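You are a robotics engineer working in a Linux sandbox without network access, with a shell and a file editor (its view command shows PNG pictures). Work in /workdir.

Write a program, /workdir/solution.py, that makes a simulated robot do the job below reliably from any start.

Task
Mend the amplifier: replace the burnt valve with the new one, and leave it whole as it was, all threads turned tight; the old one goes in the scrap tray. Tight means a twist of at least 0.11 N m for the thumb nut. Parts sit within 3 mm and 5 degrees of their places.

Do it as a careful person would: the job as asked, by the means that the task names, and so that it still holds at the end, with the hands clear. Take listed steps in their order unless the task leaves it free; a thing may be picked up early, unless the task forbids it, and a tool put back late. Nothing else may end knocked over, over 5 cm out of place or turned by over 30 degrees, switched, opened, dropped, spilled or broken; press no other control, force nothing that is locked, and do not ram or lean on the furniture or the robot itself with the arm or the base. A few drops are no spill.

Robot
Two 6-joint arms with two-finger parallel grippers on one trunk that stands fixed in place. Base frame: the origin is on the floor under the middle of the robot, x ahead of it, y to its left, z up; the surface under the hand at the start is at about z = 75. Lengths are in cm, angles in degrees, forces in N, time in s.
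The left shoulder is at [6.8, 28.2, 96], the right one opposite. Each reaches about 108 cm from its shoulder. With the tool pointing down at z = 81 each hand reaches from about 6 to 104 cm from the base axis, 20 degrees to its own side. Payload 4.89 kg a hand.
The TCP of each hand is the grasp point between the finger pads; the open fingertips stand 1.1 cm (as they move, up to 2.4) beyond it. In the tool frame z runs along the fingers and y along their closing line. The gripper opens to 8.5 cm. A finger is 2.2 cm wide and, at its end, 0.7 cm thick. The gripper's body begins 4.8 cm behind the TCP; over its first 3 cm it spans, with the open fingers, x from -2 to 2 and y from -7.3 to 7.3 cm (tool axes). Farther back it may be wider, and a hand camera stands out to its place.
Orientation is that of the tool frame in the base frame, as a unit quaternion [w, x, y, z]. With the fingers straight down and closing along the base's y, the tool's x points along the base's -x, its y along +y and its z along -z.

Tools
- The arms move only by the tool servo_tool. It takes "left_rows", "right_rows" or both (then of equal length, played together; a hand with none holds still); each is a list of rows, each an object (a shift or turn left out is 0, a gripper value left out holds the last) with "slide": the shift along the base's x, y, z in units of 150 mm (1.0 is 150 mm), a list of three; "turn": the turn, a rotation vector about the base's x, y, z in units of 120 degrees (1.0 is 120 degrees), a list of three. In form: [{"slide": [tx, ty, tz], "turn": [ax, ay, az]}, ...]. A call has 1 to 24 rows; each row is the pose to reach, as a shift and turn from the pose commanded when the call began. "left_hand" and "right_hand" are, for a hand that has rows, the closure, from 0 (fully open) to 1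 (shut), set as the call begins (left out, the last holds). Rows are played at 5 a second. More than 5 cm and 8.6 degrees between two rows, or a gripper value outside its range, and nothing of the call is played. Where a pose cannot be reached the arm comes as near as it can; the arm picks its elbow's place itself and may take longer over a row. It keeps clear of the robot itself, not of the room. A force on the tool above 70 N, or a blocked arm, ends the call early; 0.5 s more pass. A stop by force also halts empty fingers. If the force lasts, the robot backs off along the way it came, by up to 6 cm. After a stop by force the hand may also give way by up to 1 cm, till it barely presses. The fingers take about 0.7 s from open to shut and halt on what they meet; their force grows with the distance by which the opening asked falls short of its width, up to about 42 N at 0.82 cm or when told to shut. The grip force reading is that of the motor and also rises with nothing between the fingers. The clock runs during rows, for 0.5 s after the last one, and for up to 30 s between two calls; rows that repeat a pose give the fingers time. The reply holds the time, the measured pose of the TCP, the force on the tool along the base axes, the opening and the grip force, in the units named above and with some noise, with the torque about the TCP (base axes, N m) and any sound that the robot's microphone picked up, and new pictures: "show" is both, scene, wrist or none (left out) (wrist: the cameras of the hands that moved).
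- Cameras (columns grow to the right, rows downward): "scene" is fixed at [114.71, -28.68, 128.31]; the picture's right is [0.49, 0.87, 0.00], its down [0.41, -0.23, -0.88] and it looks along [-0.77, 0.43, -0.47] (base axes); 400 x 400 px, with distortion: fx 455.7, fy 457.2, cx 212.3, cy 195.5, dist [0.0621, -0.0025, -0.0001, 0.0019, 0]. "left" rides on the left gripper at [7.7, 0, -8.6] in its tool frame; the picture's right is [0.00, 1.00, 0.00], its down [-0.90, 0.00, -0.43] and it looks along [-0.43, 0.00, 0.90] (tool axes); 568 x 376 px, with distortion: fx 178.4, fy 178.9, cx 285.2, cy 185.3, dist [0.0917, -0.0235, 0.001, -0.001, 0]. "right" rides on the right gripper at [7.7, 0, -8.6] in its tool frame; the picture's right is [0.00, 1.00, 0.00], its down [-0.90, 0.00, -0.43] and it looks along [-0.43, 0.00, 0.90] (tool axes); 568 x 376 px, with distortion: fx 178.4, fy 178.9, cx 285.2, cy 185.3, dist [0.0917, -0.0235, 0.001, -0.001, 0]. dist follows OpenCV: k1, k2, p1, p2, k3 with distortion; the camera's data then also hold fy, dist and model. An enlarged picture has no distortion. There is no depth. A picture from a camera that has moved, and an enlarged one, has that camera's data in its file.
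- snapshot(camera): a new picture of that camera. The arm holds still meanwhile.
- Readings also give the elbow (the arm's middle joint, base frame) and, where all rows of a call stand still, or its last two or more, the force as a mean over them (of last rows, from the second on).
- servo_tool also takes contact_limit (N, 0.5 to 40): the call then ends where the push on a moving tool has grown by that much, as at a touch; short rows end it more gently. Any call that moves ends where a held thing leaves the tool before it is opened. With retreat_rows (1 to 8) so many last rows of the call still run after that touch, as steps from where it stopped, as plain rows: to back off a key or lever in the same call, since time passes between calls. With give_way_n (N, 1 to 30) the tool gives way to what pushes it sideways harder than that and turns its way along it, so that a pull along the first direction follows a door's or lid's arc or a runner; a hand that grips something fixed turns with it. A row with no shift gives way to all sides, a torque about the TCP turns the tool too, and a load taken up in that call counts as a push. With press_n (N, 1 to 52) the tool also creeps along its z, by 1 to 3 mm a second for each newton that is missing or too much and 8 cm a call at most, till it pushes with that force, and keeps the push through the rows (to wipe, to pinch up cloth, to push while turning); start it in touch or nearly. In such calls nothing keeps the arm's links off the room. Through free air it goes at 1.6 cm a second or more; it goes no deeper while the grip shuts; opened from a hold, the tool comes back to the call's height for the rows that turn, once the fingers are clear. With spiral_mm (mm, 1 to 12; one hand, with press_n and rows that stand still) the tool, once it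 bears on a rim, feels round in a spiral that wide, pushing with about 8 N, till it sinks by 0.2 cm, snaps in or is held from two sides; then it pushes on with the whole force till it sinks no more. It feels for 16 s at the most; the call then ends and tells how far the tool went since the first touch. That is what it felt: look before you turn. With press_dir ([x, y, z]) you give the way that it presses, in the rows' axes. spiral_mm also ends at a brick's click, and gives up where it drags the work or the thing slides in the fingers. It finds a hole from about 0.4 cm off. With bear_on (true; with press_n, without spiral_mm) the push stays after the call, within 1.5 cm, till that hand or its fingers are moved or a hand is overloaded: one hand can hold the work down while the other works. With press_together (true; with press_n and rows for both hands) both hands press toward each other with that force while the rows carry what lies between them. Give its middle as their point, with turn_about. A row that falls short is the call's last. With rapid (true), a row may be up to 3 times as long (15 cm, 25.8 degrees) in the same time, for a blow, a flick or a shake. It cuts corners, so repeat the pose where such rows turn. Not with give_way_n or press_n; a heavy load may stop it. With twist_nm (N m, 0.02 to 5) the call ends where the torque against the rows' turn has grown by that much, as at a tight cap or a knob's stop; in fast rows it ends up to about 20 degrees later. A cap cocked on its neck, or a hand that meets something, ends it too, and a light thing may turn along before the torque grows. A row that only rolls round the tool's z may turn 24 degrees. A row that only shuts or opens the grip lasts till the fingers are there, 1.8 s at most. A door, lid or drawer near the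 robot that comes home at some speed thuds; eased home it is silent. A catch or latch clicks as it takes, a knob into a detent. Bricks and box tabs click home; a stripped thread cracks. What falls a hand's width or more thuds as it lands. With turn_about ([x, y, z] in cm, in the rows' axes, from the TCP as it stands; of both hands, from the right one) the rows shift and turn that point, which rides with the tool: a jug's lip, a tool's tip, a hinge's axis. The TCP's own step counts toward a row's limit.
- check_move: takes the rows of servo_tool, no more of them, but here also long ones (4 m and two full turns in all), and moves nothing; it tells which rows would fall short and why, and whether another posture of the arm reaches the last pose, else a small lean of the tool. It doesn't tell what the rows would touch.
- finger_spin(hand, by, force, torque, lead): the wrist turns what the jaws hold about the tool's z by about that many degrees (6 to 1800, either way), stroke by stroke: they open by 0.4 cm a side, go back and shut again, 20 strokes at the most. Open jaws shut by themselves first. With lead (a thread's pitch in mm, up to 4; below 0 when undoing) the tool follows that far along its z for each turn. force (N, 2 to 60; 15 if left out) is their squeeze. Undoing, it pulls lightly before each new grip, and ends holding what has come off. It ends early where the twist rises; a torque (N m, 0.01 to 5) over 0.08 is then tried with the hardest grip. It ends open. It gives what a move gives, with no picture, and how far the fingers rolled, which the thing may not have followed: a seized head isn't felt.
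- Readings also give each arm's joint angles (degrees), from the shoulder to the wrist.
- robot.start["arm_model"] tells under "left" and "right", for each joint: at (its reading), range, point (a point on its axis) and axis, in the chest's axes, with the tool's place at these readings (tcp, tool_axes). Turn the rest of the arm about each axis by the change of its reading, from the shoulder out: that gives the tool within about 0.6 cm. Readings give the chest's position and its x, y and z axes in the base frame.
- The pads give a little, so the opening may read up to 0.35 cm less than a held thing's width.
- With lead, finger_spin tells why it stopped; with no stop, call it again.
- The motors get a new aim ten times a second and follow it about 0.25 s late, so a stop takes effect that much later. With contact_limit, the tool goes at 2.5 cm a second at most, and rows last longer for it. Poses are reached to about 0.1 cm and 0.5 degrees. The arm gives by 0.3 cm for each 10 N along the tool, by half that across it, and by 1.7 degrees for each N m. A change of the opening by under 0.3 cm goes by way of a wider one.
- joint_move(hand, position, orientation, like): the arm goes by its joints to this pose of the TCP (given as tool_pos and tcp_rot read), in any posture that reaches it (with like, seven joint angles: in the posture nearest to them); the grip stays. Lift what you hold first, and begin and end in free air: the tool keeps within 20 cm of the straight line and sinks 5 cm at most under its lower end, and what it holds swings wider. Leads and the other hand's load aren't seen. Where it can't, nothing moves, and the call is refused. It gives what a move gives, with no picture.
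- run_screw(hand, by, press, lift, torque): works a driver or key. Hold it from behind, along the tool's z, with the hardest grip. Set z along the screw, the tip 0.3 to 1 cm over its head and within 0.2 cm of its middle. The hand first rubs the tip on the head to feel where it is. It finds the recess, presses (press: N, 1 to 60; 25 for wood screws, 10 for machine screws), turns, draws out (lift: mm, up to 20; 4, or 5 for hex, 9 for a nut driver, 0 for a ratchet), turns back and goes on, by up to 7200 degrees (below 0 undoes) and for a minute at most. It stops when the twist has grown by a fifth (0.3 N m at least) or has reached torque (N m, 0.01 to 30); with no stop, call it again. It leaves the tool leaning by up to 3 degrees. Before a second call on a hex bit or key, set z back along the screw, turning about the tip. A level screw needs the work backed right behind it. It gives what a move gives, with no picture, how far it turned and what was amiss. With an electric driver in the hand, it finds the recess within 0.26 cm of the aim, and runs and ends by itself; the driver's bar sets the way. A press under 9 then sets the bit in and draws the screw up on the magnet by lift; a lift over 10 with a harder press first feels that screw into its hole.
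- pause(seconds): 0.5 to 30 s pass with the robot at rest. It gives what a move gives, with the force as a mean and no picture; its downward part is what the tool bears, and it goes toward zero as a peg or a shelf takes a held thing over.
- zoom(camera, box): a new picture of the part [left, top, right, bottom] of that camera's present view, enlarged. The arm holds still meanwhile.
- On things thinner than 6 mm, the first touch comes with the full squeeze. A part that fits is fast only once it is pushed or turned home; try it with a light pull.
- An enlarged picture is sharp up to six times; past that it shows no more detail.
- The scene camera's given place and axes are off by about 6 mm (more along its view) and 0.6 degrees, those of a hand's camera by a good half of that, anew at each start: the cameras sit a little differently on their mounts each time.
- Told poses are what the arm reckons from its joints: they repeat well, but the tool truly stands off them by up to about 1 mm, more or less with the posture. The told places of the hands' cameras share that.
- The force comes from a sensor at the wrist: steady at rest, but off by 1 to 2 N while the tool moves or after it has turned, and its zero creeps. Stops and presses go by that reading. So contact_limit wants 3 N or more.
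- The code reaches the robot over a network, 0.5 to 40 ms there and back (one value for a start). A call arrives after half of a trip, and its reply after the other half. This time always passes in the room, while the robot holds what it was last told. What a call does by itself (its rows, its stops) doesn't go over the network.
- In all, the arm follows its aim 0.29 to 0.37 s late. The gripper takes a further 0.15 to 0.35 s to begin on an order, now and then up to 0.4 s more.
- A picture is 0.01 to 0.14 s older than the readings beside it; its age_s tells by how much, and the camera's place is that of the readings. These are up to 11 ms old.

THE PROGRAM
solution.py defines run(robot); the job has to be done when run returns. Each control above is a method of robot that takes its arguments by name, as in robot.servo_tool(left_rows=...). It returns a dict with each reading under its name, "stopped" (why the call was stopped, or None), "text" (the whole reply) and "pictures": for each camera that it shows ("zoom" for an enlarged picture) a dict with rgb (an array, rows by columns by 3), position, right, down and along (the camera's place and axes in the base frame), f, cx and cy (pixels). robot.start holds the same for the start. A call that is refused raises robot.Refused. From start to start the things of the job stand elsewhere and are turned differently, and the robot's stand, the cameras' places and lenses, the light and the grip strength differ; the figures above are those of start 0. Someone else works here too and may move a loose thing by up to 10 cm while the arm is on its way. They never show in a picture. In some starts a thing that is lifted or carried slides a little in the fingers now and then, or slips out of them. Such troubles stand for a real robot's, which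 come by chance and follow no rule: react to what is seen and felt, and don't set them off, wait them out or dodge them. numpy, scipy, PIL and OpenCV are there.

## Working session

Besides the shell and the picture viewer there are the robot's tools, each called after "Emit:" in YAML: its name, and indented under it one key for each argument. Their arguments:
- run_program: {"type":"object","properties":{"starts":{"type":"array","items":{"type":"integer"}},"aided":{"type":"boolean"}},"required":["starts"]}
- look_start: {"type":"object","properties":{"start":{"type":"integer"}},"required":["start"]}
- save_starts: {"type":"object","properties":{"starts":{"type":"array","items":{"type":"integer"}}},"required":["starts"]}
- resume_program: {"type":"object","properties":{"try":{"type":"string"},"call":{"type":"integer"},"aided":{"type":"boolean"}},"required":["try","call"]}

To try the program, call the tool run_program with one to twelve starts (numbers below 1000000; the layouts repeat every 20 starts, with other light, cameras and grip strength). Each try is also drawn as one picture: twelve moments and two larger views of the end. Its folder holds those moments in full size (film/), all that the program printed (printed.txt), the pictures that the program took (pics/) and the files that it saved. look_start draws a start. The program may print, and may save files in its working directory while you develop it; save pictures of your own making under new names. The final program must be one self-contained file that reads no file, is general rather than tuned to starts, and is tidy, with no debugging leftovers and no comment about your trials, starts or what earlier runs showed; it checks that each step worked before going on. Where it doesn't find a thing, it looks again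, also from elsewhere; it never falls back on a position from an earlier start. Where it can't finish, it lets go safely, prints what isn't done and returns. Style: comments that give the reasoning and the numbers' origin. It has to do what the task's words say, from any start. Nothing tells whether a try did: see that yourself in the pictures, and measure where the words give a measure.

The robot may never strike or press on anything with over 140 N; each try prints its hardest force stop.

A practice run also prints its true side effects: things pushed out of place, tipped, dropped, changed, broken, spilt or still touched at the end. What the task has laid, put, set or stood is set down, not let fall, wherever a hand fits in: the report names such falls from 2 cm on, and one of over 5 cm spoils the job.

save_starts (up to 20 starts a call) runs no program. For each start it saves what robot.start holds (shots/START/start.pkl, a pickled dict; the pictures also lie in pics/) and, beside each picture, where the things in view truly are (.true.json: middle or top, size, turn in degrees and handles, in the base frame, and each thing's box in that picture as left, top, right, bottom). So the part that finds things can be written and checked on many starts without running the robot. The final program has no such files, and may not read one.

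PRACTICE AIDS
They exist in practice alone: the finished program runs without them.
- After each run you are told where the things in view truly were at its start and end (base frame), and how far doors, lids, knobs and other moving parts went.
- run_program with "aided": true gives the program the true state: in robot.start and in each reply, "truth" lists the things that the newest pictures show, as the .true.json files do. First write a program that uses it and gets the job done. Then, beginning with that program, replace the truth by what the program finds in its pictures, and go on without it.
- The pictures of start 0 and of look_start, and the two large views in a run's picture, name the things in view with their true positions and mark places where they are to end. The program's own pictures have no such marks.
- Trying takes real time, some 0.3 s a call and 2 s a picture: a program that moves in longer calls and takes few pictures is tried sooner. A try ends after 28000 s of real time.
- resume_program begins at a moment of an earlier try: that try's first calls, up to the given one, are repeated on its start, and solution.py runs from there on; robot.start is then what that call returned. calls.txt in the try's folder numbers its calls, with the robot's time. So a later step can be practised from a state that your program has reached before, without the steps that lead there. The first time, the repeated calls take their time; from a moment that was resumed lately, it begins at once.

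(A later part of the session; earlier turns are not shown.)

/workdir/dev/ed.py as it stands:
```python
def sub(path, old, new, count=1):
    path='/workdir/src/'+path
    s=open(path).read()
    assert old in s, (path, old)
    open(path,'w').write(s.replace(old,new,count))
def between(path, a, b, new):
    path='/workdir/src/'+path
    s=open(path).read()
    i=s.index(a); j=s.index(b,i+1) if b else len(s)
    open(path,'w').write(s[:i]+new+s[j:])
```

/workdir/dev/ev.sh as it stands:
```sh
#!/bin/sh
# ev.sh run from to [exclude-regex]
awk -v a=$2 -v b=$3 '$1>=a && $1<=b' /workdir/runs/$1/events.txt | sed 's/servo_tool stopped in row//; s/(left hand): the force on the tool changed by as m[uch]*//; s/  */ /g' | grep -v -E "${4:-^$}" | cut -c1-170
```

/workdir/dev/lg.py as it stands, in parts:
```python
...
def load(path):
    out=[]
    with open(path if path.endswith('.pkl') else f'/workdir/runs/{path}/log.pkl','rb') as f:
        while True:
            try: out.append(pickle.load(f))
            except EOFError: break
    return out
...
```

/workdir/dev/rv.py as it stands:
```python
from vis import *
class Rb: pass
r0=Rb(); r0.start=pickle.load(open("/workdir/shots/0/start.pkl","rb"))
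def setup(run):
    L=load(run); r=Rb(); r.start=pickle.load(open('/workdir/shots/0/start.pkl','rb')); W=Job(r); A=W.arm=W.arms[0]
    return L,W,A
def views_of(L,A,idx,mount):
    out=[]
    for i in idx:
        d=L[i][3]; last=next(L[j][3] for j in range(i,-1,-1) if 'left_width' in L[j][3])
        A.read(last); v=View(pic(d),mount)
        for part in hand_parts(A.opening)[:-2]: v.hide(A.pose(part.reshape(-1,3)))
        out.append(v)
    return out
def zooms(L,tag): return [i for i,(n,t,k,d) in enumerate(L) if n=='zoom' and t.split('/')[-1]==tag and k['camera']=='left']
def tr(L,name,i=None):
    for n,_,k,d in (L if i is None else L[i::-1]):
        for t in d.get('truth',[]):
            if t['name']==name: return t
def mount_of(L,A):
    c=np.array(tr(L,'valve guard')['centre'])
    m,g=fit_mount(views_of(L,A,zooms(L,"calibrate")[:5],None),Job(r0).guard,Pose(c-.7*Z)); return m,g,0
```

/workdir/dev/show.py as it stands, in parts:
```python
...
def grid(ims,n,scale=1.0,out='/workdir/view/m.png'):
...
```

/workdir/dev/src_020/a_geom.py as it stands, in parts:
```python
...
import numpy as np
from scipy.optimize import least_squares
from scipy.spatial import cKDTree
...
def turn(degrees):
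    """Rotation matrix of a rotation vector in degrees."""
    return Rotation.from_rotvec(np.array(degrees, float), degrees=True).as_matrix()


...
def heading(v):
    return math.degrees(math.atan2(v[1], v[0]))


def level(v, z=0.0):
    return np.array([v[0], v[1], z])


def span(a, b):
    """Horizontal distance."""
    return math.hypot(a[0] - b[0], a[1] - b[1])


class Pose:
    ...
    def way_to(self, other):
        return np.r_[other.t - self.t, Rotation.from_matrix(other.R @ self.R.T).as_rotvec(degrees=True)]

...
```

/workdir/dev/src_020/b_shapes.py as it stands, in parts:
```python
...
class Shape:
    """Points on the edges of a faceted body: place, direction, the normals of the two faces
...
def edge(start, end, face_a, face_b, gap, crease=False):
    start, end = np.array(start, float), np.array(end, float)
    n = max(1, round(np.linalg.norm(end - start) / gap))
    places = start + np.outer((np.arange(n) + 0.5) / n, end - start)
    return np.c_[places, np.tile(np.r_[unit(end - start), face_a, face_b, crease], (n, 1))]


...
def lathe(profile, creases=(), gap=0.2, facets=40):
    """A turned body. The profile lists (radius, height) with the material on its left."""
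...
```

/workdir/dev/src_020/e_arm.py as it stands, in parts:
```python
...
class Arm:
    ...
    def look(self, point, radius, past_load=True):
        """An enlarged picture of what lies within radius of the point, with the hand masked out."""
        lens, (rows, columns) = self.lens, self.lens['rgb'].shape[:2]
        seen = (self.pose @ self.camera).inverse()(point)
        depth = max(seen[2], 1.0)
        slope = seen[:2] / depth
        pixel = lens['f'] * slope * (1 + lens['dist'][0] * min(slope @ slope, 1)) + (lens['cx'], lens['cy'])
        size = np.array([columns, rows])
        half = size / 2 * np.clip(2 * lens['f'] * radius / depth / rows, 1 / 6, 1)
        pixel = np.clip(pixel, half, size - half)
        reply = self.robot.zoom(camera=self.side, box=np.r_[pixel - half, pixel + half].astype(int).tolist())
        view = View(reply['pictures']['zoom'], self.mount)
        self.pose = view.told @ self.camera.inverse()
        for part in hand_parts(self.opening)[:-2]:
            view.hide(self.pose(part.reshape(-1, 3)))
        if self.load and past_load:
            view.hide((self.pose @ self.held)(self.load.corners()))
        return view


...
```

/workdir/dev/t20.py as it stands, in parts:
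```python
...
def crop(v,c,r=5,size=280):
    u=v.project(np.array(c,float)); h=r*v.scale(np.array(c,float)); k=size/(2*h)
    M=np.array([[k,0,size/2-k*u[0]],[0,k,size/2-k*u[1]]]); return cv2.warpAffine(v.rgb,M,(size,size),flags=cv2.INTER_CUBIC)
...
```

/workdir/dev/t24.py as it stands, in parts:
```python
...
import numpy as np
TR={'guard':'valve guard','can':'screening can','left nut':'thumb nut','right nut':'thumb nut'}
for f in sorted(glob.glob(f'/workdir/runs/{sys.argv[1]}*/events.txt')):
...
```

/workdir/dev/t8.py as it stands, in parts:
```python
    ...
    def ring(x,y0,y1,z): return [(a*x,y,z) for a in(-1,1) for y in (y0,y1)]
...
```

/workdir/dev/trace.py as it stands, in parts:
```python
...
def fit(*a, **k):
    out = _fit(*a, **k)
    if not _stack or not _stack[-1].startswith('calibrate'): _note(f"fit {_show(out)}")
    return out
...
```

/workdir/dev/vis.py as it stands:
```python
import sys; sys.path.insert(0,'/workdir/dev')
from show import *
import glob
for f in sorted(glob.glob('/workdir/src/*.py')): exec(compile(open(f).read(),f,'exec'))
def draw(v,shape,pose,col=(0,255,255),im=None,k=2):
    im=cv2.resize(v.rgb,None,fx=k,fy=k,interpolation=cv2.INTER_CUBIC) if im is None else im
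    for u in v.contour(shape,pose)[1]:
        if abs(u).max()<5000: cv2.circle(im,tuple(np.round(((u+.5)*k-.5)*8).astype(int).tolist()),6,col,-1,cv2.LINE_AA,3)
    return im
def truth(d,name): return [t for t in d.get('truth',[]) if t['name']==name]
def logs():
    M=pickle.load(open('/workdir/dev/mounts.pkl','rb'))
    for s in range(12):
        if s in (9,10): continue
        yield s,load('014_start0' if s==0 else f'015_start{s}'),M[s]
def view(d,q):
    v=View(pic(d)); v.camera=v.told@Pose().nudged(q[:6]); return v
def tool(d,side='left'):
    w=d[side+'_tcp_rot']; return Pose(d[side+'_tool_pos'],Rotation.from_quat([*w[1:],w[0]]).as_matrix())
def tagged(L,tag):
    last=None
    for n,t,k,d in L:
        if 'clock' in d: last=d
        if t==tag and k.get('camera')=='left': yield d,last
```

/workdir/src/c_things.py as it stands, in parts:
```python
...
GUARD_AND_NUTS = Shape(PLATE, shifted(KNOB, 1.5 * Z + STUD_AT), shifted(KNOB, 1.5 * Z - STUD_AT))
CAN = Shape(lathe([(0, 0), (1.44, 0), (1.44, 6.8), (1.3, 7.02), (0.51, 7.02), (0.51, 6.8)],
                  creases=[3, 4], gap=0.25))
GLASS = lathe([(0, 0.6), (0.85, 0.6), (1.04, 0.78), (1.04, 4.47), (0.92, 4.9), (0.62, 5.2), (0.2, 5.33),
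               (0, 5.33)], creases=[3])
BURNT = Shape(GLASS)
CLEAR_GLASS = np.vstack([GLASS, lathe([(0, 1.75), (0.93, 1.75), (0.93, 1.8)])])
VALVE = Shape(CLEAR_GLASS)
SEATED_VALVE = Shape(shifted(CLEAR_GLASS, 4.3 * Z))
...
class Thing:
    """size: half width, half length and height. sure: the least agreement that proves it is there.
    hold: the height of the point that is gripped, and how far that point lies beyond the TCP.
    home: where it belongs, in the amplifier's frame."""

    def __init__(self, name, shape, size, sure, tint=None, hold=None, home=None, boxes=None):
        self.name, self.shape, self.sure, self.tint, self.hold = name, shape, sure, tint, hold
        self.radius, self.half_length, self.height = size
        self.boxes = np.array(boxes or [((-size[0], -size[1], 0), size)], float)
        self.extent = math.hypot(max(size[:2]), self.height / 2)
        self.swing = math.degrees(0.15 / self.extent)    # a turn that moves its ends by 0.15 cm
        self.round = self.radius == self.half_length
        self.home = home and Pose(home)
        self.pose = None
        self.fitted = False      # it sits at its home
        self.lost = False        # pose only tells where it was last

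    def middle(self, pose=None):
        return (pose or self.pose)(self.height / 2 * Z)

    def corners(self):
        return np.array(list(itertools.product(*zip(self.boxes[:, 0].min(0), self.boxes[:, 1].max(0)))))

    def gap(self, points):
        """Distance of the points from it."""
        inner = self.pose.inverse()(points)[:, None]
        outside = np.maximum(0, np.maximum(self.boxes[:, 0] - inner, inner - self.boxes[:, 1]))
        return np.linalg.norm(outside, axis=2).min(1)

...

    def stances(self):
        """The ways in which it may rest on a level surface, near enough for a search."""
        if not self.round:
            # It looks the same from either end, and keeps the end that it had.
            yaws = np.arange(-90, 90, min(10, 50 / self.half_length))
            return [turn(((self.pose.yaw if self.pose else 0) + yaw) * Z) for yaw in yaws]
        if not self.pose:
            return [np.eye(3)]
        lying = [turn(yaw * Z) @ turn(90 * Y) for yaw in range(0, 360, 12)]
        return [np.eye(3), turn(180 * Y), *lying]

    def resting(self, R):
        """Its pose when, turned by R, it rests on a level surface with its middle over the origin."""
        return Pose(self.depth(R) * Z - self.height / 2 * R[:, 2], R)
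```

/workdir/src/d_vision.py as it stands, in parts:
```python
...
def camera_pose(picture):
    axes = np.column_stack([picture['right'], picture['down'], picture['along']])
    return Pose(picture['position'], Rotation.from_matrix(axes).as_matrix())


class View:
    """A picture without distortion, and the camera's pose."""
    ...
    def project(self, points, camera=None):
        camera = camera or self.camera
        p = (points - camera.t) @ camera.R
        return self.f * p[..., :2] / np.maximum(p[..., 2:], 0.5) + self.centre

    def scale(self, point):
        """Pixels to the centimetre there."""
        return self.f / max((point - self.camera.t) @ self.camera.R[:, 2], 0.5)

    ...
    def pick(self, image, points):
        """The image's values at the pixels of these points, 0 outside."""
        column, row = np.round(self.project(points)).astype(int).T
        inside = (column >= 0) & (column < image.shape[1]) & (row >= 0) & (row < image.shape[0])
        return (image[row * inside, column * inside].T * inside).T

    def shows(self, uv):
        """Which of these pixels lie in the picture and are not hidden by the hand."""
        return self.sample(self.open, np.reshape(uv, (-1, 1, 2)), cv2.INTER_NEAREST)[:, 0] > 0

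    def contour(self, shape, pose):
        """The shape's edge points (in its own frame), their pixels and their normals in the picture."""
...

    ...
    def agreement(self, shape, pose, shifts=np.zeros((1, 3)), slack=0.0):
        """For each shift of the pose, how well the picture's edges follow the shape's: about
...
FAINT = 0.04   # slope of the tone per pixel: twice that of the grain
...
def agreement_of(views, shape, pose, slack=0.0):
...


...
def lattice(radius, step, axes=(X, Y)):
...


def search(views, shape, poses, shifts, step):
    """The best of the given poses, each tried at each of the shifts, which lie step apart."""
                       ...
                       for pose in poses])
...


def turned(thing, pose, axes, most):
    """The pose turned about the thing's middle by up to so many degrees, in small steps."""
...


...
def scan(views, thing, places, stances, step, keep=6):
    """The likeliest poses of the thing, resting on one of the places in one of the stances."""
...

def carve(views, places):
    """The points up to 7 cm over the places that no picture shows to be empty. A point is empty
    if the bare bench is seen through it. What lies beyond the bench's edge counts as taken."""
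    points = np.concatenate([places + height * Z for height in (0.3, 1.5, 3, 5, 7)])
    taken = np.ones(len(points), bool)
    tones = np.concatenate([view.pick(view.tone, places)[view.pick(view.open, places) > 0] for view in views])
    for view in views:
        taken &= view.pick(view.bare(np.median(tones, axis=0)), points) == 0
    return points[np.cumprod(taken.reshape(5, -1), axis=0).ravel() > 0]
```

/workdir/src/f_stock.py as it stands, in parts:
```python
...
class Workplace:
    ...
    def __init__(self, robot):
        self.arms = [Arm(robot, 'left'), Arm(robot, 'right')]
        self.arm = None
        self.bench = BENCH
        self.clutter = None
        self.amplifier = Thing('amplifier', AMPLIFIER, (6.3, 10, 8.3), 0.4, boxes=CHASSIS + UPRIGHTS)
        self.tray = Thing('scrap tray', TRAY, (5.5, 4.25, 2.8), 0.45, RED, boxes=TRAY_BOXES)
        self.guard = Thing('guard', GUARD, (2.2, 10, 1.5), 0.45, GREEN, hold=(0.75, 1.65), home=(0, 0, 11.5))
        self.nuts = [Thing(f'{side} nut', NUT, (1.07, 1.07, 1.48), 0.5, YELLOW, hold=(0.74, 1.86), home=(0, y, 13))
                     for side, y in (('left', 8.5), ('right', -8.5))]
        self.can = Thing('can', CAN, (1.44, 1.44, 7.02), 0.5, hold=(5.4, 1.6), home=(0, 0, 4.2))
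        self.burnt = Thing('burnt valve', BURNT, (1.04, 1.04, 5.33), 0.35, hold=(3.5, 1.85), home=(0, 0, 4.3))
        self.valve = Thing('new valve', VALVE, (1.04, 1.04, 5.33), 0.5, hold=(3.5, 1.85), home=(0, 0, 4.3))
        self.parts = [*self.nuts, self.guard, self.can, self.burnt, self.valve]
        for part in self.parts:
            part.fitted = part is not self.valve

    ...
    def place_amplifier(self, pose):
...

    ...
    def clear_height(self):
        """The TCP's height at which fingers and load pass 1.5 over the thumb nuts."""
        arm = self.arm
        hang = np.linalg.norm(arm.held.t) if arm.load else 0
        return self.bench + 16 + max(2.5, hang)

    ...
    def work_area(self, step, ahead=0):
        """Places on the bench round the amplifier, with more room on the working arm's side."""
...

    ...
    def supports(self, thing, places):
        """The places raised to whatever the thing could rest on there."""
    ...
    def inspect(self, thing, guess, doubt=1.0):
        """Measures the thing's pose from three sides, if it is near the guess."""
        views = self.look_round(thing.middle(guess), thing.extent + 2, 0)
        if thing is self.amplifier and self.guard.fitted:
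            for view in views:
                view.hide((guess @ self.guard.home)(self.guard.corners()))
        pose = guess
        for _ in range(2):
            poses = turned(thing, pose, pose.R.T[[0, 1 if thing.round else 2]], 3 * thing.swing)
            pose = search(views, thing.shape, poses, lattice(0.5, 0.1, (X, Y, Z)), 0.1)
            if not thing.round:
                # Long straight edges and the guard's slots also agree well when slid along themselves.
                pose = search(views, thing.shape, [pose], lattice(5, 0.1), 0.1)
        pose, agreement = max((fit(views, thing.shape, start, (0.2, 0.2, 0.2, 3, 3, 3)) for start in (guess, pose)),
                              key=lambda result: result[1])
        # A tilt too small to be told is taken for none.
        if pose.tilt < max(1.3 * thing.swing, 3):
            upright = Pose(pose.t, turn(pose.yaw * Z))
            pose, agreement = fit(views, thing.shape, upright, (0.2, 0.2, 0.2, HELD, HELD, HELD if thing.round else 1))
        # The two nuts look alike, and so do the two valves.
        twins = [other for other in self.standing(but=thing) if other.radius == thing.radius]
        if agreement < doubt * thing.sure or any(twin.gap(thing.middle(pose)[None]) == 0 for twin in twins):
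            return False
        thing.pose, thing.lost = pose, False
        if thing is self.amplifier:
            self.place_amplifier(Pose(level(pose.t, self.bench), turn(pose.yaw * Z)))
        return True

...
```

```bash
cd /workdir && cat dev/t20.py | head -30; cat dev/show.py; sh dev/ev.sh 021_start4 285 420 "best|fit " | head -60
```

```text
from rv import *
def crop(v,c,r=5,size=280):
    u=v.project(np.array(c,float)); h=r*v.scale(np.array(c,float)); k=size/(2*h)
    M=np.array([[k,0,size/2-k*u[0]],[0,k,size/2-k*u[1]]]); return cv2.warpAffine(v.rgb,M,(size,size),flags=cv2.INTER_CUBIC)
if __name__=='__main__':
  ims=[]
  for run,name,a,b in (('021_start3','new valve',266,274),('021_start4','new valve',293,309),('021_start6','new valve',288,305),('021_start8','new valve',297,305),('021_start3','new valve',342,350),('021_start9','burnt valve',215,232)):
    L,W,A=setup(run); m,g,_=mount_of(L,A)
    idx=[i for i in range(a,b+1) if L[i][0]=='zoom' and L[i][2]['camera']=='left'][-3:]
    t=tr(L,name,idx[-1]); print(run,t['centre'],t['yaw'],t['tilt'])
    ims+=[(crop(v,t['centre']),f'{run[-2:]} {i} {v.scale(np.array(t["centre"])):.0f}') for v,i in zip(views_of(L,A,idx,m),idx)]
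  grid(ims,6,1)
import sys; sys.path.insert(0,'/workdir/dev')
from lg import *
def grid(ims,n,scale=1.0,out='/workdir/view/m.png'):
    w=max(i.shape[1] for i,_ in ims);h=max(i.shape[0] for i,_ in ims);w=int(w*scale);h=int(h*scale)
    G=np.zeros((h*((len(ims)+n-1)//n),w*n,3),np.uint8)
    for k,(i,t) in enumerate(ims):
        if i.ndim==2: i=np.dstack([i]*3)
        i=cv2.resize(np.ascontiguousarray(i).astype(np.uint8),None,fx=scale,fy=scale,interpolation=cv2.INTER_AREA if scale<1 else cv2.INTER_CUBIC)[:h,:w].copy()
        cv2.putText(i,t,(3,12),0,0.42,(255,255,0),1,cv2.LINE_AA)
        G[(k//n)*h:(k//n)*h+i.shape[0],(k%n)*w:(k%n)*w+i.shape[1]]=i
    cv2.imwrite(out,G[...,::-1])
if __name__=='__main__':
    # show.py ncols scale run[,run] tag[,tag]
    ims=[]
    for r in sys.argv[3].split(','):
        for i,(n,t,k,d) in enumerate(load(r)):
            if d.get('pictures') and n!='start' and any(t.startswith(x) or str(i)==x for x in sys.argv[4].split(',')):
                ims.append((pic(d)['rgb'],f'{r} {i} {t}'))
    grid(ims,int(sys.argv[1]),float(sys.argv[2])); print(len(ims))
 285 896.7 glance new valve
 286 896.7 = [61.60 40.47 74.97 y-5.3 t0.0] ERR new valve [0.1 0.07 0.02] tilt 0.0/0
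 290 904.3 DROP new valve from [61.51 40.43 90.91 y-5.3 t0.0]
 291 906.2 ! servo_tool ['heard: thud'] pos [61.52, 40.44, 96.25] F [-0.2, -0.2, -0.7] T -0.02 w 3.04
 292 907.5 take RAISED the new valve slipped out of the fingers
 292 907.5 withdraw 
 293 908.8 inspect amplifier [61.01 13.02 74.93 y0.1 t0.0]
 301 920.2 = True [61.03 13.01 74.93 y0.1 t0.0] ERR amplifier [ 0.03 0.02 -0.02] tilt 0.0/0
 301 920.2 find new valve
 309 934.0 scan 4.0s [65.12 29.93 80.26 y180.0 t180.0] [61.55 51.64 75.97 y156.0 t90.0] [55.82 33.53 81.76 y180.0 t180.0] [58.55 44.44 75.97 y156.0 t90.0]
 309 934.0 inspect new valve [65.12 29.93 80.26 y180.0 t180.0]
 317 948.1 = False [61.52 40.43 90.91 y-5.3 t0.0] ERR new valve [-3.88 1.43 17.66] tilt 0.0/90
 317 948.1 inspect new valve [61.55 51.64 75.97 y156.0 t90.0]
 325 959.7 = False [61.52 40.43 90.91 y-5.3 t0.0] ERR new valve [-3.88 1.43 17.66] tilt 0.0/90
 325 959.7 inspect new valve [55.82 33.53 81.76 y180.0 t180.0]
 333 971.0 = False [61.52 40.43 90.91 y-5.3 t0.0] ERR new valve [-3.88 1.43 17.66] tilt 0.0/90
 333 971.0 inspect new valve [58.55 44.44 75.97 y156.0 t90.0]
 341 981.7 = False [61.52 40.43 90.91 y-5.3 t0.0] ERR new valve [-3.88 1.43 17.66] tilt 0.0/90
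 341 981.7 survey 0
 365 1017.6 scan 30.5s [65.03 30.01 80.26 y180.0 t180.0] [61.03 13.21 84.56 y180.0 t180.0] [79.73 29.11 80.26 y180.0 t180.0] [68.67 37.63 75.97 y156.0 t90.0]
 365 1017.6 inspect new valve [65.03 30.01 80.26 y180.0 t180.0]
 373 1058.0 = False [61.52 40.43 90.91 y-5.3 t0.0] ERR new valve [-3.88 1.43 17.66] tilt 0.0/90
 373 1058.0 inspect new valve [61.03 13.21 84.56 y180.0 t180.0]
 381 1069.1 = False [61.52 40.43 90.91 y-5.3 t0.0] ERR new valve [-3.88 1.43 17.66] tilt 0.0/90
 381 1069.1 inspect new valve [79.73 29.11 80.26 y180.0 t180.0]
 389 1080.8 = False [61.52 40.43 90.91 y-5.3 t0.0] ERR new valve [-3.88 1.43 17.66] tilt 0.0/90
 389 1080.8 inspect new valve [68.67 37.63 75.97 y156.0 t90.0]
 397 1091.8 = False [61.52 40.43 90.91 y-5.3 t0.0] ERR new valve [-3.88 1.43 17.66] tilt 0.0/90
 397 1091.8 survey 14
```

```bash
cd /workdir && cat > dev/t25.py <<'EOF'
from rv import *
run=sys.argv[1]; L,W,A=setup(run); m,g,_=mount_of(L,A)
z=zooms(L,'survey'); print(z)
k=int(sys.argv[2]) if len(sys.argv)>2 else 1
a=views_of(L,A,z[:9],m); b=views_of(L,A,z[9*k:9*k+9],m)
ims=[]
for v in b:
    u=min(a,key=lambda u:np.linalg.norm(u.camera.t-v.camera.t))
    print(np.round(u.camera.way_to(v.camera),2),u.f,v.f,u.centre-v.centre)
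    s0,s1=(cv2.GaussianBlur(w.tone,(0,0),1.0) for w in (u,v))
    K=np.ones((5,5),np.uint8)
    d=np.maximum(np.maximum(s1-cv2.dilate(s0,K),cv2.erode(s0,K)-s1),0).max(2)
    ims+=[(v.rgb,''),(np.clip(d*1000,0,255),'')]
grid(ims,4,0.62)
EOF
cd dev && python t25.py 021_start4
```

```text
[26, 29, 32, 34, 37, 40, 42, 45, 48, 343, 346, 349, 351, 354, 357, 359, 362, 365, 399, 402, 405, 407, 410, 413, 415, 418, 421, 456, 459, 462, 464, 467, 470, 472, 475, 478]
[-0.03 -0.07 -0.03  0.2   0.09 -0.13] 363.5 363.5 [0.9 0. ]
[-0.03 -0.07  0.02  0.17  0.09  0.18] 365.5 363.5 [0.  1.4]
[-0.02 -0.03  0.07 -0.05  0.32 -0.49] 363.8 363.5 [-1.8  2. ]
[-0.03  0.03  0.02  0.12 -0.14 -0.03] 363.5 363.5 [0. 0.]
[-0.06  0.04 -0.    0.01 -0.27 -0.1 ] 363.5 363.5 [0. 0.]
[-0.03  0.03  0.03 -0.32  0.1   0.17] 363.5 363.8 [ 0. -2.]
[-0.01 -0.01  0.    0.08  0.32 -0.12] 363.8 363.8 [1.8 0. ]
[-0.07  0.02 -0.03  0.08 -0.01 -0.09] 365.5 363.5 [0.  1.4]
[ 0.01 -0.01  0.01 -0.13 -0.03  0.03] 363.8 363.5 [0.1 2. ]
```

View /workdir/view/m.png

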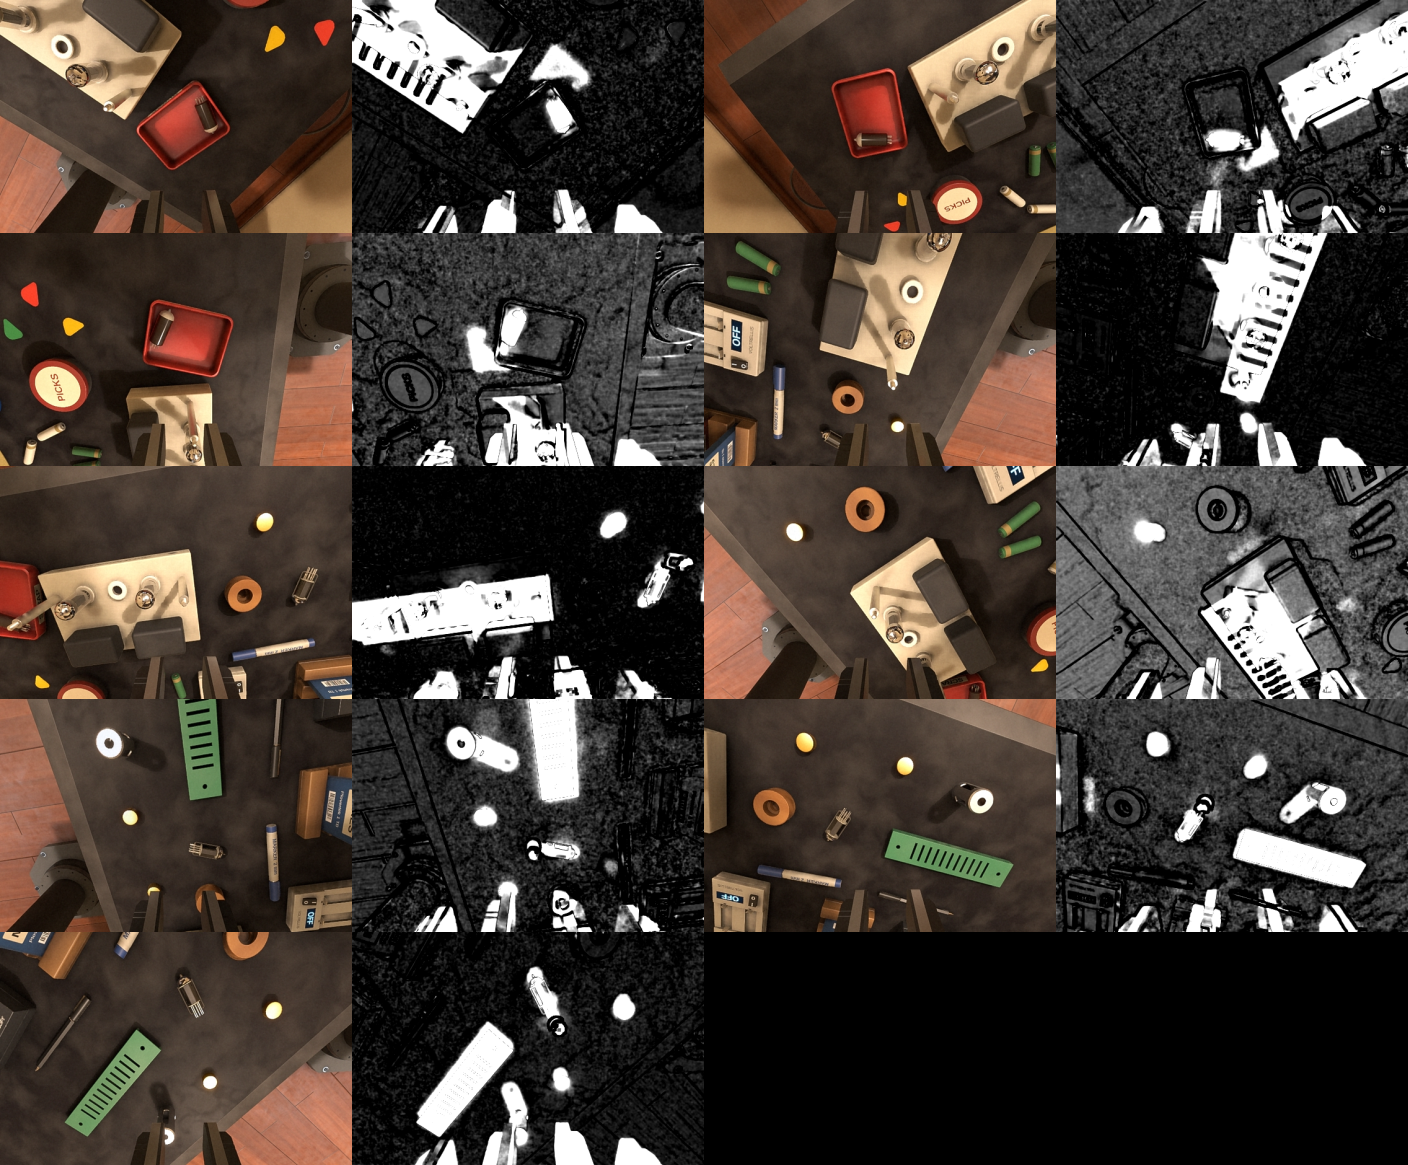

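```bash
cd /workdir && cat > dev/t26.py <<'EOF'
from t20 import *
import sys
# best-resolution zooms that show a lying part
want=sys.argv[1]; ims=[]; keep=[]
for run in sys.argv[2:]:
    L,W,A=setup(run); m,g,_=mount_of(L,A); c=[]
    for i,(n,tag,k,d) in enumerate(L):
        if n!='zoom' or k['camera']!='left': continue
        for t in d.get('truth',[]):
            if t['name']==want and 60<t.get('tilt',0)<120 and t['centre'][2]<82:
                p=pic(d); v=View.__new__(View); v.f=p['f']; v.centre=np.array([p['cx'],p['cy']]); v.camera=camera_pose(p)
                u=v.project(np.array(t['centre'])); s=v.scale(np.array(t['centre']))
                if 2.5*s<u[0]<568-2.5*s and 2.5*s<u[1]<376-2.5*s: c.append((s,i,t))
    c.sort(key=lambda x:-x[0])
    for s,i,t in c[:4]:
        v=views_of(L,A,[i],m)[0]; ims.append((crop(v,t['centre'],4,340),f"{run[-2:]} {i} {s:.0f} {t['yaw']} {t['tilt']}")); print(run,i,t)
grid(ims,4,1)
EOF
cd dev && python t26.py "new valve" 021_start4 021_start6 021_start8 | cut -c1-250
```

```text
021_start4 394 {'name': 'new valve', 'centre': [65.4, 39.0, 76.1], 'size': [2.1, 2.1, 5.7], 'yaw': -110.0, 'tilt': 90, 'foot_top_z': [75.0, 77.1]}
021_start4 480 {'name': 'new valve', 'centre': [65.4, 39.0, 76.1], 'size': [2.1, 2.1, 5.7], 'yaw': -110.0, 'tilt': 90, 'foot_top_z': [75.0, 77.1]}
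021_start4 486 {'name': 'new valve', 'centre': [65.4, 39.0, 76.1], 'size': [2.1, 2.1, 5.7], 'yaw': -110.0, 'tilt': 90, 'foot_top_z': [75.0, 77.1]}
021_start4 391 {'name': 'new valve', 'centre': [65.4, 39.0, 76.1], 'size': [2.1, 2.1, 5.7], 'yaw': -110.0, 'tilt': 90, 'foot_top_z': [75.0, 77.1]}
021_start6 323 {'name': 'new valve', 'centre': [78.8, 16.8, 80.3], 'size': [2.1, 2.1, 5.7], 'yaw': -57.0, 'tilt': 90, 'foot_top_z': [78.8, 81.7]}
021_start6 326 {'name': 'new valve', 'centre': [78.8, 16.8, 80.3], 'size': [2.1, 2.1, 5.7], 'yaw': -57.0, 'tilt': 90, 'foot_top_z': [78.8, 81.7]}
021_start6 377 {'name': 'new valve', 'centre': [78.8, 16.8, 80.3], 'size': [2.1, 2.1, 5.7], 'yaw': -57.0, 'tilt': 90, 'foot_top_z': [78.8, 81.7]}
021_start6 382 {'name': 'new valve', 'centre': [78.8, 16.8, 80.3], 'size': [2.1, 2.1, 5.7], 'yaw': -57.0, 'tilt': 90, 'foot_top_z': [78.8, 81.7]}
021_start8 313 {'name': 'new valve', 'centre': [51.7, 1.3, 76.1], 'size': [2.1, 2.1, 5.7], 'yaw': 108.0, 'tilt': 90, 'foot_top_z': [75.0, 77.1]}
021_start8 310 {'name': 'new valve', 'centre': [51.7, 1.3, 76.1], 'size': [2.1, 2.1, 5.7], 'yaw': 108.0, 'tilt': 90, 'foot_top_z': [75.0, 77.1]}
021_start8 560 {'name': 'new valve', 'centre': [53.9, -11.8, 76.0], 'size': [2.1, 2.1, 5.7], 'yaw': 75.0, 'tilt': 90, 'foot_top_z': [74.7, 77.3]}
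021_start8 557 {'name': 'new valve', 'centre': [53.9, -11.8, 76.0], 'size': [2.1, 2.1, 5.7], 'yaw': 75.0, 'tilt': 90, 'foot_top_z': [74.7, 77.3]}
```

View /workdir/view/m.png

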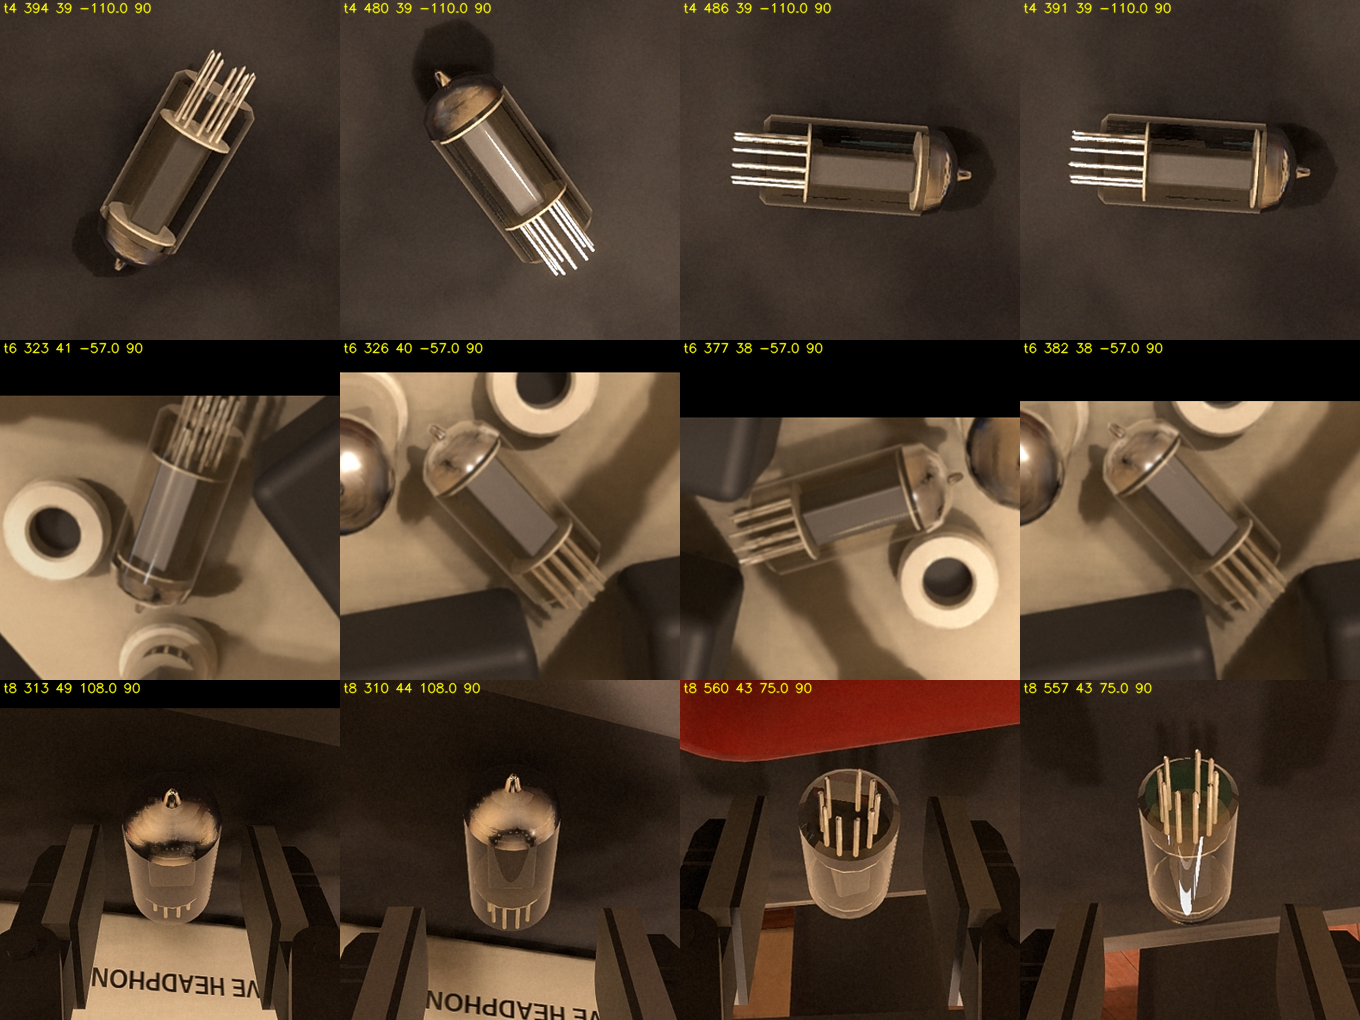

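```bash
cd /workdir && cp -r src dev/src_022 && cat dev/ed.py && PYTHONPATH=dev:$PYTHONPATH python - <<'EOF'
from ed import *
sub('a_geom.py', "from scipy.optimize import", "from scipy.ndimage import maximum_filter\nfrom scipy.optimize import")
sub('a_geom.py', '''def span(a, b):''', '''def ring(radius, count):
    return [turn(360 * k / count * Z) @ (radius * X) for k in range(count)]


def span(a, b):''')

# ---- things
sub('c_things.py', '''CAN = Shape(lathe([(0, 0), (1.44, 0), (1.44, 6.8), (1.3, 7.02), (0.51, 7.02), (0.51, 6.8)],
                  creases=[3, 4], gap=0.25))
''', '''NUT_HOLE = Shape(lathe([(0.33, 0.2), (0.33, 0), (0.6, 0)], creases=[1], gap=0.05))
CAN = Shape(lathe([(0, 0), (1.44, 0), (1.44, 6.8), (1.3, 7.02), (0.51, 7.02), (0.51, 6.8)],
                  creases=[3, 4], gap=0.25))
CAN_HOLE = Shape(lathe([(0.8, 7.02), (0.51, 7.02), (0.51, 6.8)], creases=[1], gap=0.05))
''')
sub('c_things.py', '''BURNT = Shape(GLASS)
''', '''# The pins are made to face downward, since from above the valve's head hides them.
PINS = np.vstack([edge(0.55 * out, 0.55 * out + 1.7 * Z, out - Z, out - Z, 0.2, crease=True) for out in ring(1, 12)])
BURNT = Shape(GLASS, PINS)
''')
sub('c_things.py', "VALVE = Shape(CLEAR_GLASS)", "VALVE = Shape(CLEAR_GLASS, PINS)")
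sub('c_things.py', '''    home: where it belongs, in the amplifier's frame."""

    def __init__(self, name, shape, size, sure, tint=None, hold=None, home=None, boxes=None):
        self.name, self.shape, self.sure, self.tint, self.hold = name, shape, sure, tint, hold
        self.radius, self.half_length, self.height = size
        self.boxes = np.array(boxes or [((-size[0], -size[1], 0), size)], float)
''', '''    home: where it belongs, in the amplifier's frame. mark: what tells one end from the other."""

    def __init__(self, name, shape, size, sure, tint=None, hold=None, home=None, mark=None, boxes=None):
        self.name, self.shape, self.sure, self.tint, self.hold, self.mark = name, shape, sure, tint, hold, mark
        self.radius, self.half_length, self.height = size
        self.boxes = np.array(boxes or [((-size[0], -size[1], 0), size)], float)
        ticks = [[np.linspace(low, high, math.ceil(high - low) + 1) for low, high in box.T] for box in self.boxes]
        self.points = np.array([point for box in ticks for point in itertools.product(*box)])
''')
between('c_things.py', "    def corners(self):", "    def gap(self, points):", '''    def upended(self, pose):
        return pose @ Pose(self.height * Z, turn(180 * Y))

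''')
between('c_things.py', "    def stances(self):", "    def resting(self, R):", '''    def stances(self, tilts):
        """The ways in which it may rest with these tilts, near enough for a search."""
        if not self.round:
            # It looks the same from either end, and keeps the end that it had.
            yaws = np.arange(-90, 90, min(10, 50 / self.half_length))
            return [turn(((self.pose.yaw if self.pose else 0) + yaw) * Z) for yaw in yaws]
        return [turn(yaw * Z) @ turn(tilt * Y) for tilt in tilts for yaw in range(0, 360 if tilt % 180 else 1, 12)]

''')

# ---- vision
sub('d_vision.py', '''def carve(views, places):''', '''def right_way(views, thing, pose):
    """The pose, or the one upended: the thing's mark has to show where it is due, and only there."""
    def evidence(way):
        due = [view for view in views if len(view.contour(thing.mark, way)[0])]
        return sum(view.agreement(thing.mark, way, lattice(0.09, 0.03)).max() - 0.45 for view in due)
    return max((pose, thing.upended(pose)), key=evidence) if thing.mark else pose


def changed(views, earlier, points):
    """Which points lie near one that looks other than before in most of the pictures that show it."""
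    votes = np.zeros(len(points))
    for now, then in zip(views, earlier):
        shown = now.pick(now.open, points) * then.pick(then.open, points) > 0
        new, old = (cv2.GaussianBlur(view.tone, (0, 0), 1) for view in (now, then))
        # The exposure adapts, and the hand comes back to its station only within two pixels.
        tone = now.pick(new, points)
        tone -= np.median((tone - then.pick(old, points))[shown], axis=0)
        low, high = (then.pick(bound(old, np.ones((5, 5))), points) for bound in (cv2.erode, cv2.dilate))
        votes += shown * np.where(np.maximum(low - tone, tone - high).max(1) > 3 * FAINT, 1, -1)
    return cKDTree(points[votes > 0]).query(points)[0] < 1.2


def carve(views, places):''')
sub('e_arm.py', "self.load.corners()", "self.load.points")
sub('f_stock.py', "self.guard.corners()", "self.guard.points")
sub('f_stock.py', '''hold=(0.74, 1.86), home=(0, y, 13))
                     for side''', '''(0.74, 1.86), (0, y, 13), NUT_HOLE)
                     for side''')
sub('f_stock.py', "GREEN, hold=(0.75, 1.65), home=(0, 0, 11.5))", "GREEN, (0.75, 1.65), (0, 0, 11.5))")
sub('f_stock.py', "0.5, hold=(5.4, 1.6), home=(0, 0, 4.2))", "0.5, None, (5.4, 1.6), (0, 0, 4.2), CAN_HOLE)")
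sub('f_stock.py', "0.35, hold=(3.5, 1.85), home=(0, 0, 4.3))", "0.35, None, (3.5, 1.85), (0, 0, 4.3), Shape(PINS))")
sub('f_stock.py', "0.5, hold=(3.5, 1.85), home=(0, 0, 4.3))", "0.5, None, (3.5, 1.85), (0, 0, 4.3), Shape(PINS))")
EOF
cat > dev/t27.py <<'EOF'
# offline: difference + scan on the later surveys of a run
from rv import *
import time,re
TRUE={'guard':'valve guard','can':'screening can','left nut':'thumb nut','right nut':'thumb nut'}
def world(L,W,i,m,g):
    W.bench=g.t[2]-11.5; amp=tr(L,'amplifier',i)['centre']
    W.place_amplifier(Pose((amp[0]-3,amp[1],W.bench)))
    for p in W.parts: p.lost=True
    t=tr(L,'scrap tray',i); W.tray.pose=Pose(level(t['centre'],W.bench),turn(t['yaw']*Z))
ims=[]
for run in sys.argv[1:]:
    L,W,A=setup(run); m,g,_=mount_of(L,A); z=zooms(L,'survey'); first=views_of(L,A,z[:9],m)
    done=set()
    for k in range(9,len(z)-8):
        tag=L[z[k]][1]
        if not tag.startswith('find') : continue
        vs=views_of(L,A,z[k:k+9],m) if all(L[j][1]==tag for j in z[k:k+9]) and z[k+8]-z[k]<26 else None
        if not vs: continue
        pairs=[min(vs,key=lambda v:np.linalg.norm(u.camera.t-v.camera.t)) for u in first]
        if max(np.linalg.norm(u.camera.t-v.camera.t) for u,v in zip(first,pairs))>1: continue
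        name=tag.split('/')[0].split(':')[1]; th=next(p for p in (*W.parts,W.tray,W.amplifier) if p.name==name)
        t=tr(L,TRUE.get(name,name),z[k+8])
        if (name,tuple(t['centre'])) in done: continue
        done.add((name,tuple(t['centre'])))
        world(L,W,z[k],m,g); t0=time.time()
        pl=W.supports(th,W.work_area(0.3)); ok=changed(pairs,first,pl+min(th.radius,th.height/2)*Z)
        gs=scan(pairs,th,pl[ok],th.stances((0,90,180) if 'valve' not in name else (0,90)),0.3,keep=4)
        print(run,z[k],name,t['centre'],t['tilt'],f'{ok.mean():.3f} near-true {ok[np.linalg.norm((pl-t["centre"])[:,:2],axis=1)<.5].mean():.1f} {time.time()-t0:.1f}s')
        for p in gs: print('     ',np.round(th.middle(p),1),round(p.tilt),round(heading(p.R[:,2])),np.round(np.sort([v.agreement(th.shape,p,slack=.18)[0] for v in pairs])[-3:].mean(),2))
EOF
cd dev && python t27.py 021_start2 021_start3 021_start4 021_start6 021_start8 021_start9
```

```text
def sub(path, old, new, count=1):
    path='/workdir/src/'+path
    s=open(path).read()
    assert old in s, (path, old)
    open(path,'w').write(s.replace(old,new,count))
def between(path, a, b, new):
    path='/workdir/src/'+path
    s=open(path).read()
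    i=s.index(a); j=s.index(b,i+1) if b else len(s)
    open(path,'w').write(s[:i]+new+s[j:])
021_start3 384 new valve [64.8, 3.7, 76.1] 90 0.194 near-true 1.0 8.0s
      [76.8 47.9 77.8] 0 0 0.63
      [69.9 43.1 77.8] 0 0 0.55
      [79.8 -1.9 76.2] 90 -96 0.44
      [71.4 18.  82.1] 0 0 0.42
021_start4 343 new valve [65.4, 39.0, 76.1] 90 0.183 near-true 1.0 7.2s
      [54.8 45.9 77.6] 0 0 0.52
      [61.2 13.  81.9] 0 0 0.45
      [55.7 33.6 77.6] 0 0 0.44
      [65.3 -5.4 76.4] 90 84 0.4
021_start6 339 new valve [78.8, 16.8, 80.3] 90 0.192 near-true 1.0 8.1s
      [76.7 44.  77.7] 0 0 0.58
      [76.4 18.2 82. ] 0 0 0.45
      [71.  38.  77.7] 0 0 0.45
      [80.  14.9 81.8] 0 0 0.41
021_start8 660 new valve [70.8, 47.3, 76.1] 90 0.183 near-true 1.0 7.9s
      [66.8 32.9 77.7] 0 0 0.64
      [59.9 28.1 77.7] 0 0 0.58
      [66.8 33.2 77.7] 0 0 0.57
      [61.4  3.  82. ] 0 0 0.55
021_start9 274 burnt valve [66.1, -4.1, 82.1] 5 0.155 near-true 1.0 5.9s
      [66.1 -4.2 81.9] 0 0 0.59
      [65.8 25.2 77.7] 0 0 0.56
      [66.1 -1.8 81.9] 0 0 0.53
      [ 70.9 -16.8  76.1] 90 -24 0.44
```

```bash
cd /workdir && cat > dev/cases.py <<'EOF'
# collects triples of close views in which a part lies fallen, with the truth
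from rv import *
TRUE={'guard':'valve guard','can':'screening can','left nut':'thumb nut','right nut':'thumb nut'}
def triples(run,names,minscale=9):
    L,W,A=setup(run); m,g,_=mount_of(L,A)
    z=[i for i,(n,t,k,d) in enumerate(L) if n=='zoom' and k['camera']=='left']
    for a,b,c in zip(z,z[1:],z[2:]):
        if c-a>7 or not L[a][1]==L[b][1]==L[c][1] or L[a][1].split('/')[-1].split(':')[0] not in('inspect','find'): continue
        vs=None
        for t in L[c][3].get('truth',[]):
            if t['name'] not in names: continue
            cs=[u for i in (a,b) for u in L[i][3].get('truth',[]) if u['centre']==t['centre']]
            if len(cs)<2: continue
            vs=vs or views_of(L,A,(a,b,c),m); p=np.array(t['centre'])
            if np.ptp([v.camera.t for v in vs],axis=0).max()>17: continue
            if all(v.shows(v.project(p+d)).all() for v in vs for d in [1.5*np.array([X,-X,Y,-Y])]) and vs[0].scale(p)>minscale:
                yield a,t,vs,W,g,L
EOF
cat > dev/t28.py <<'EOF'
from cases import *
from t20 import crop
ims=[]
for run in sys.argv[2:]:
    seen={}
    for a,t,vs,W,g,L in triples(run,[sys.argv[1]]):
        if t['tilt']<20: continue
        key=(tuple(t['centre']),round(vs[0].scale(np.array(t['centre']))/12))
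        if key in seen: continue
        seen[key]=1
        th=next(p for p in W.parts if TRUE.get(p.name,p.name)==t['name']); c=np.array(t['centre'])
        poses=[Pose(c-th.height/2*R[:,2],R) for R in th.stances((t['tilt'],))]
        p=search(vs,th.shape,poses,lattice(.4,.1),.1); p=search(vs,th.shape,turned(th,p,[Z],6),lattice(.3,.05,(X,Y,Z)),.05); p,s=fit(vs,th.shape,p,(.2,.2,.2,3,3,3))
        q=th.upended(p)
        print(run,a,t['centre'],t['tilt'],f'{vs[0].scale(c):.0f}px',np.round(th.middle(p)-c,2),round(p.tilt),f'fit {s:.2f} slack .18: {agreement_of(vs,th.shape,p,.18):.2f} .1: {agreement_of(vs,th.shape,p,.1):.2f} upended {agreement_of(vs,th.shape,q):.2f}; mark {agreement_of(vs,th.mark,p):.2f} {agreement_of(vs,th.mark,q):.2f}')
        v=vs[0]; w=View.__new__(View); w.__dict__=dict(v.__dict__); w.rgb=draw(v,th.shape,p); w.f=v.f*2; w.centre=v.centre*2+.5
        ims.append((crop(w,c,4.2,330),f'{run[-2:]} {a}'))
grid(ims,4,1)
EOF
cd dev && python t28.py "new valve" 021_start3 021_start4 021_start6 021_start8
```

```text
Traceback (most recent call last):
  File "/workdir/dev/t28.py", line 6, in <module>
    for a,t,vs,W,g,L in triples(run,[sys.argv[1]]):
                        ~~~~~~~^^^^^^^^^^^^^^^^^^^
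  File "/workdir/dev/cases.py", line 12, in triples
    cs=[u for i in (a,b) for u in L[i][3].get('truth',[]) if u['centre']==t['centre']]
                                                             ~^^^^^^^^^^
KeyError: 'centre'
```

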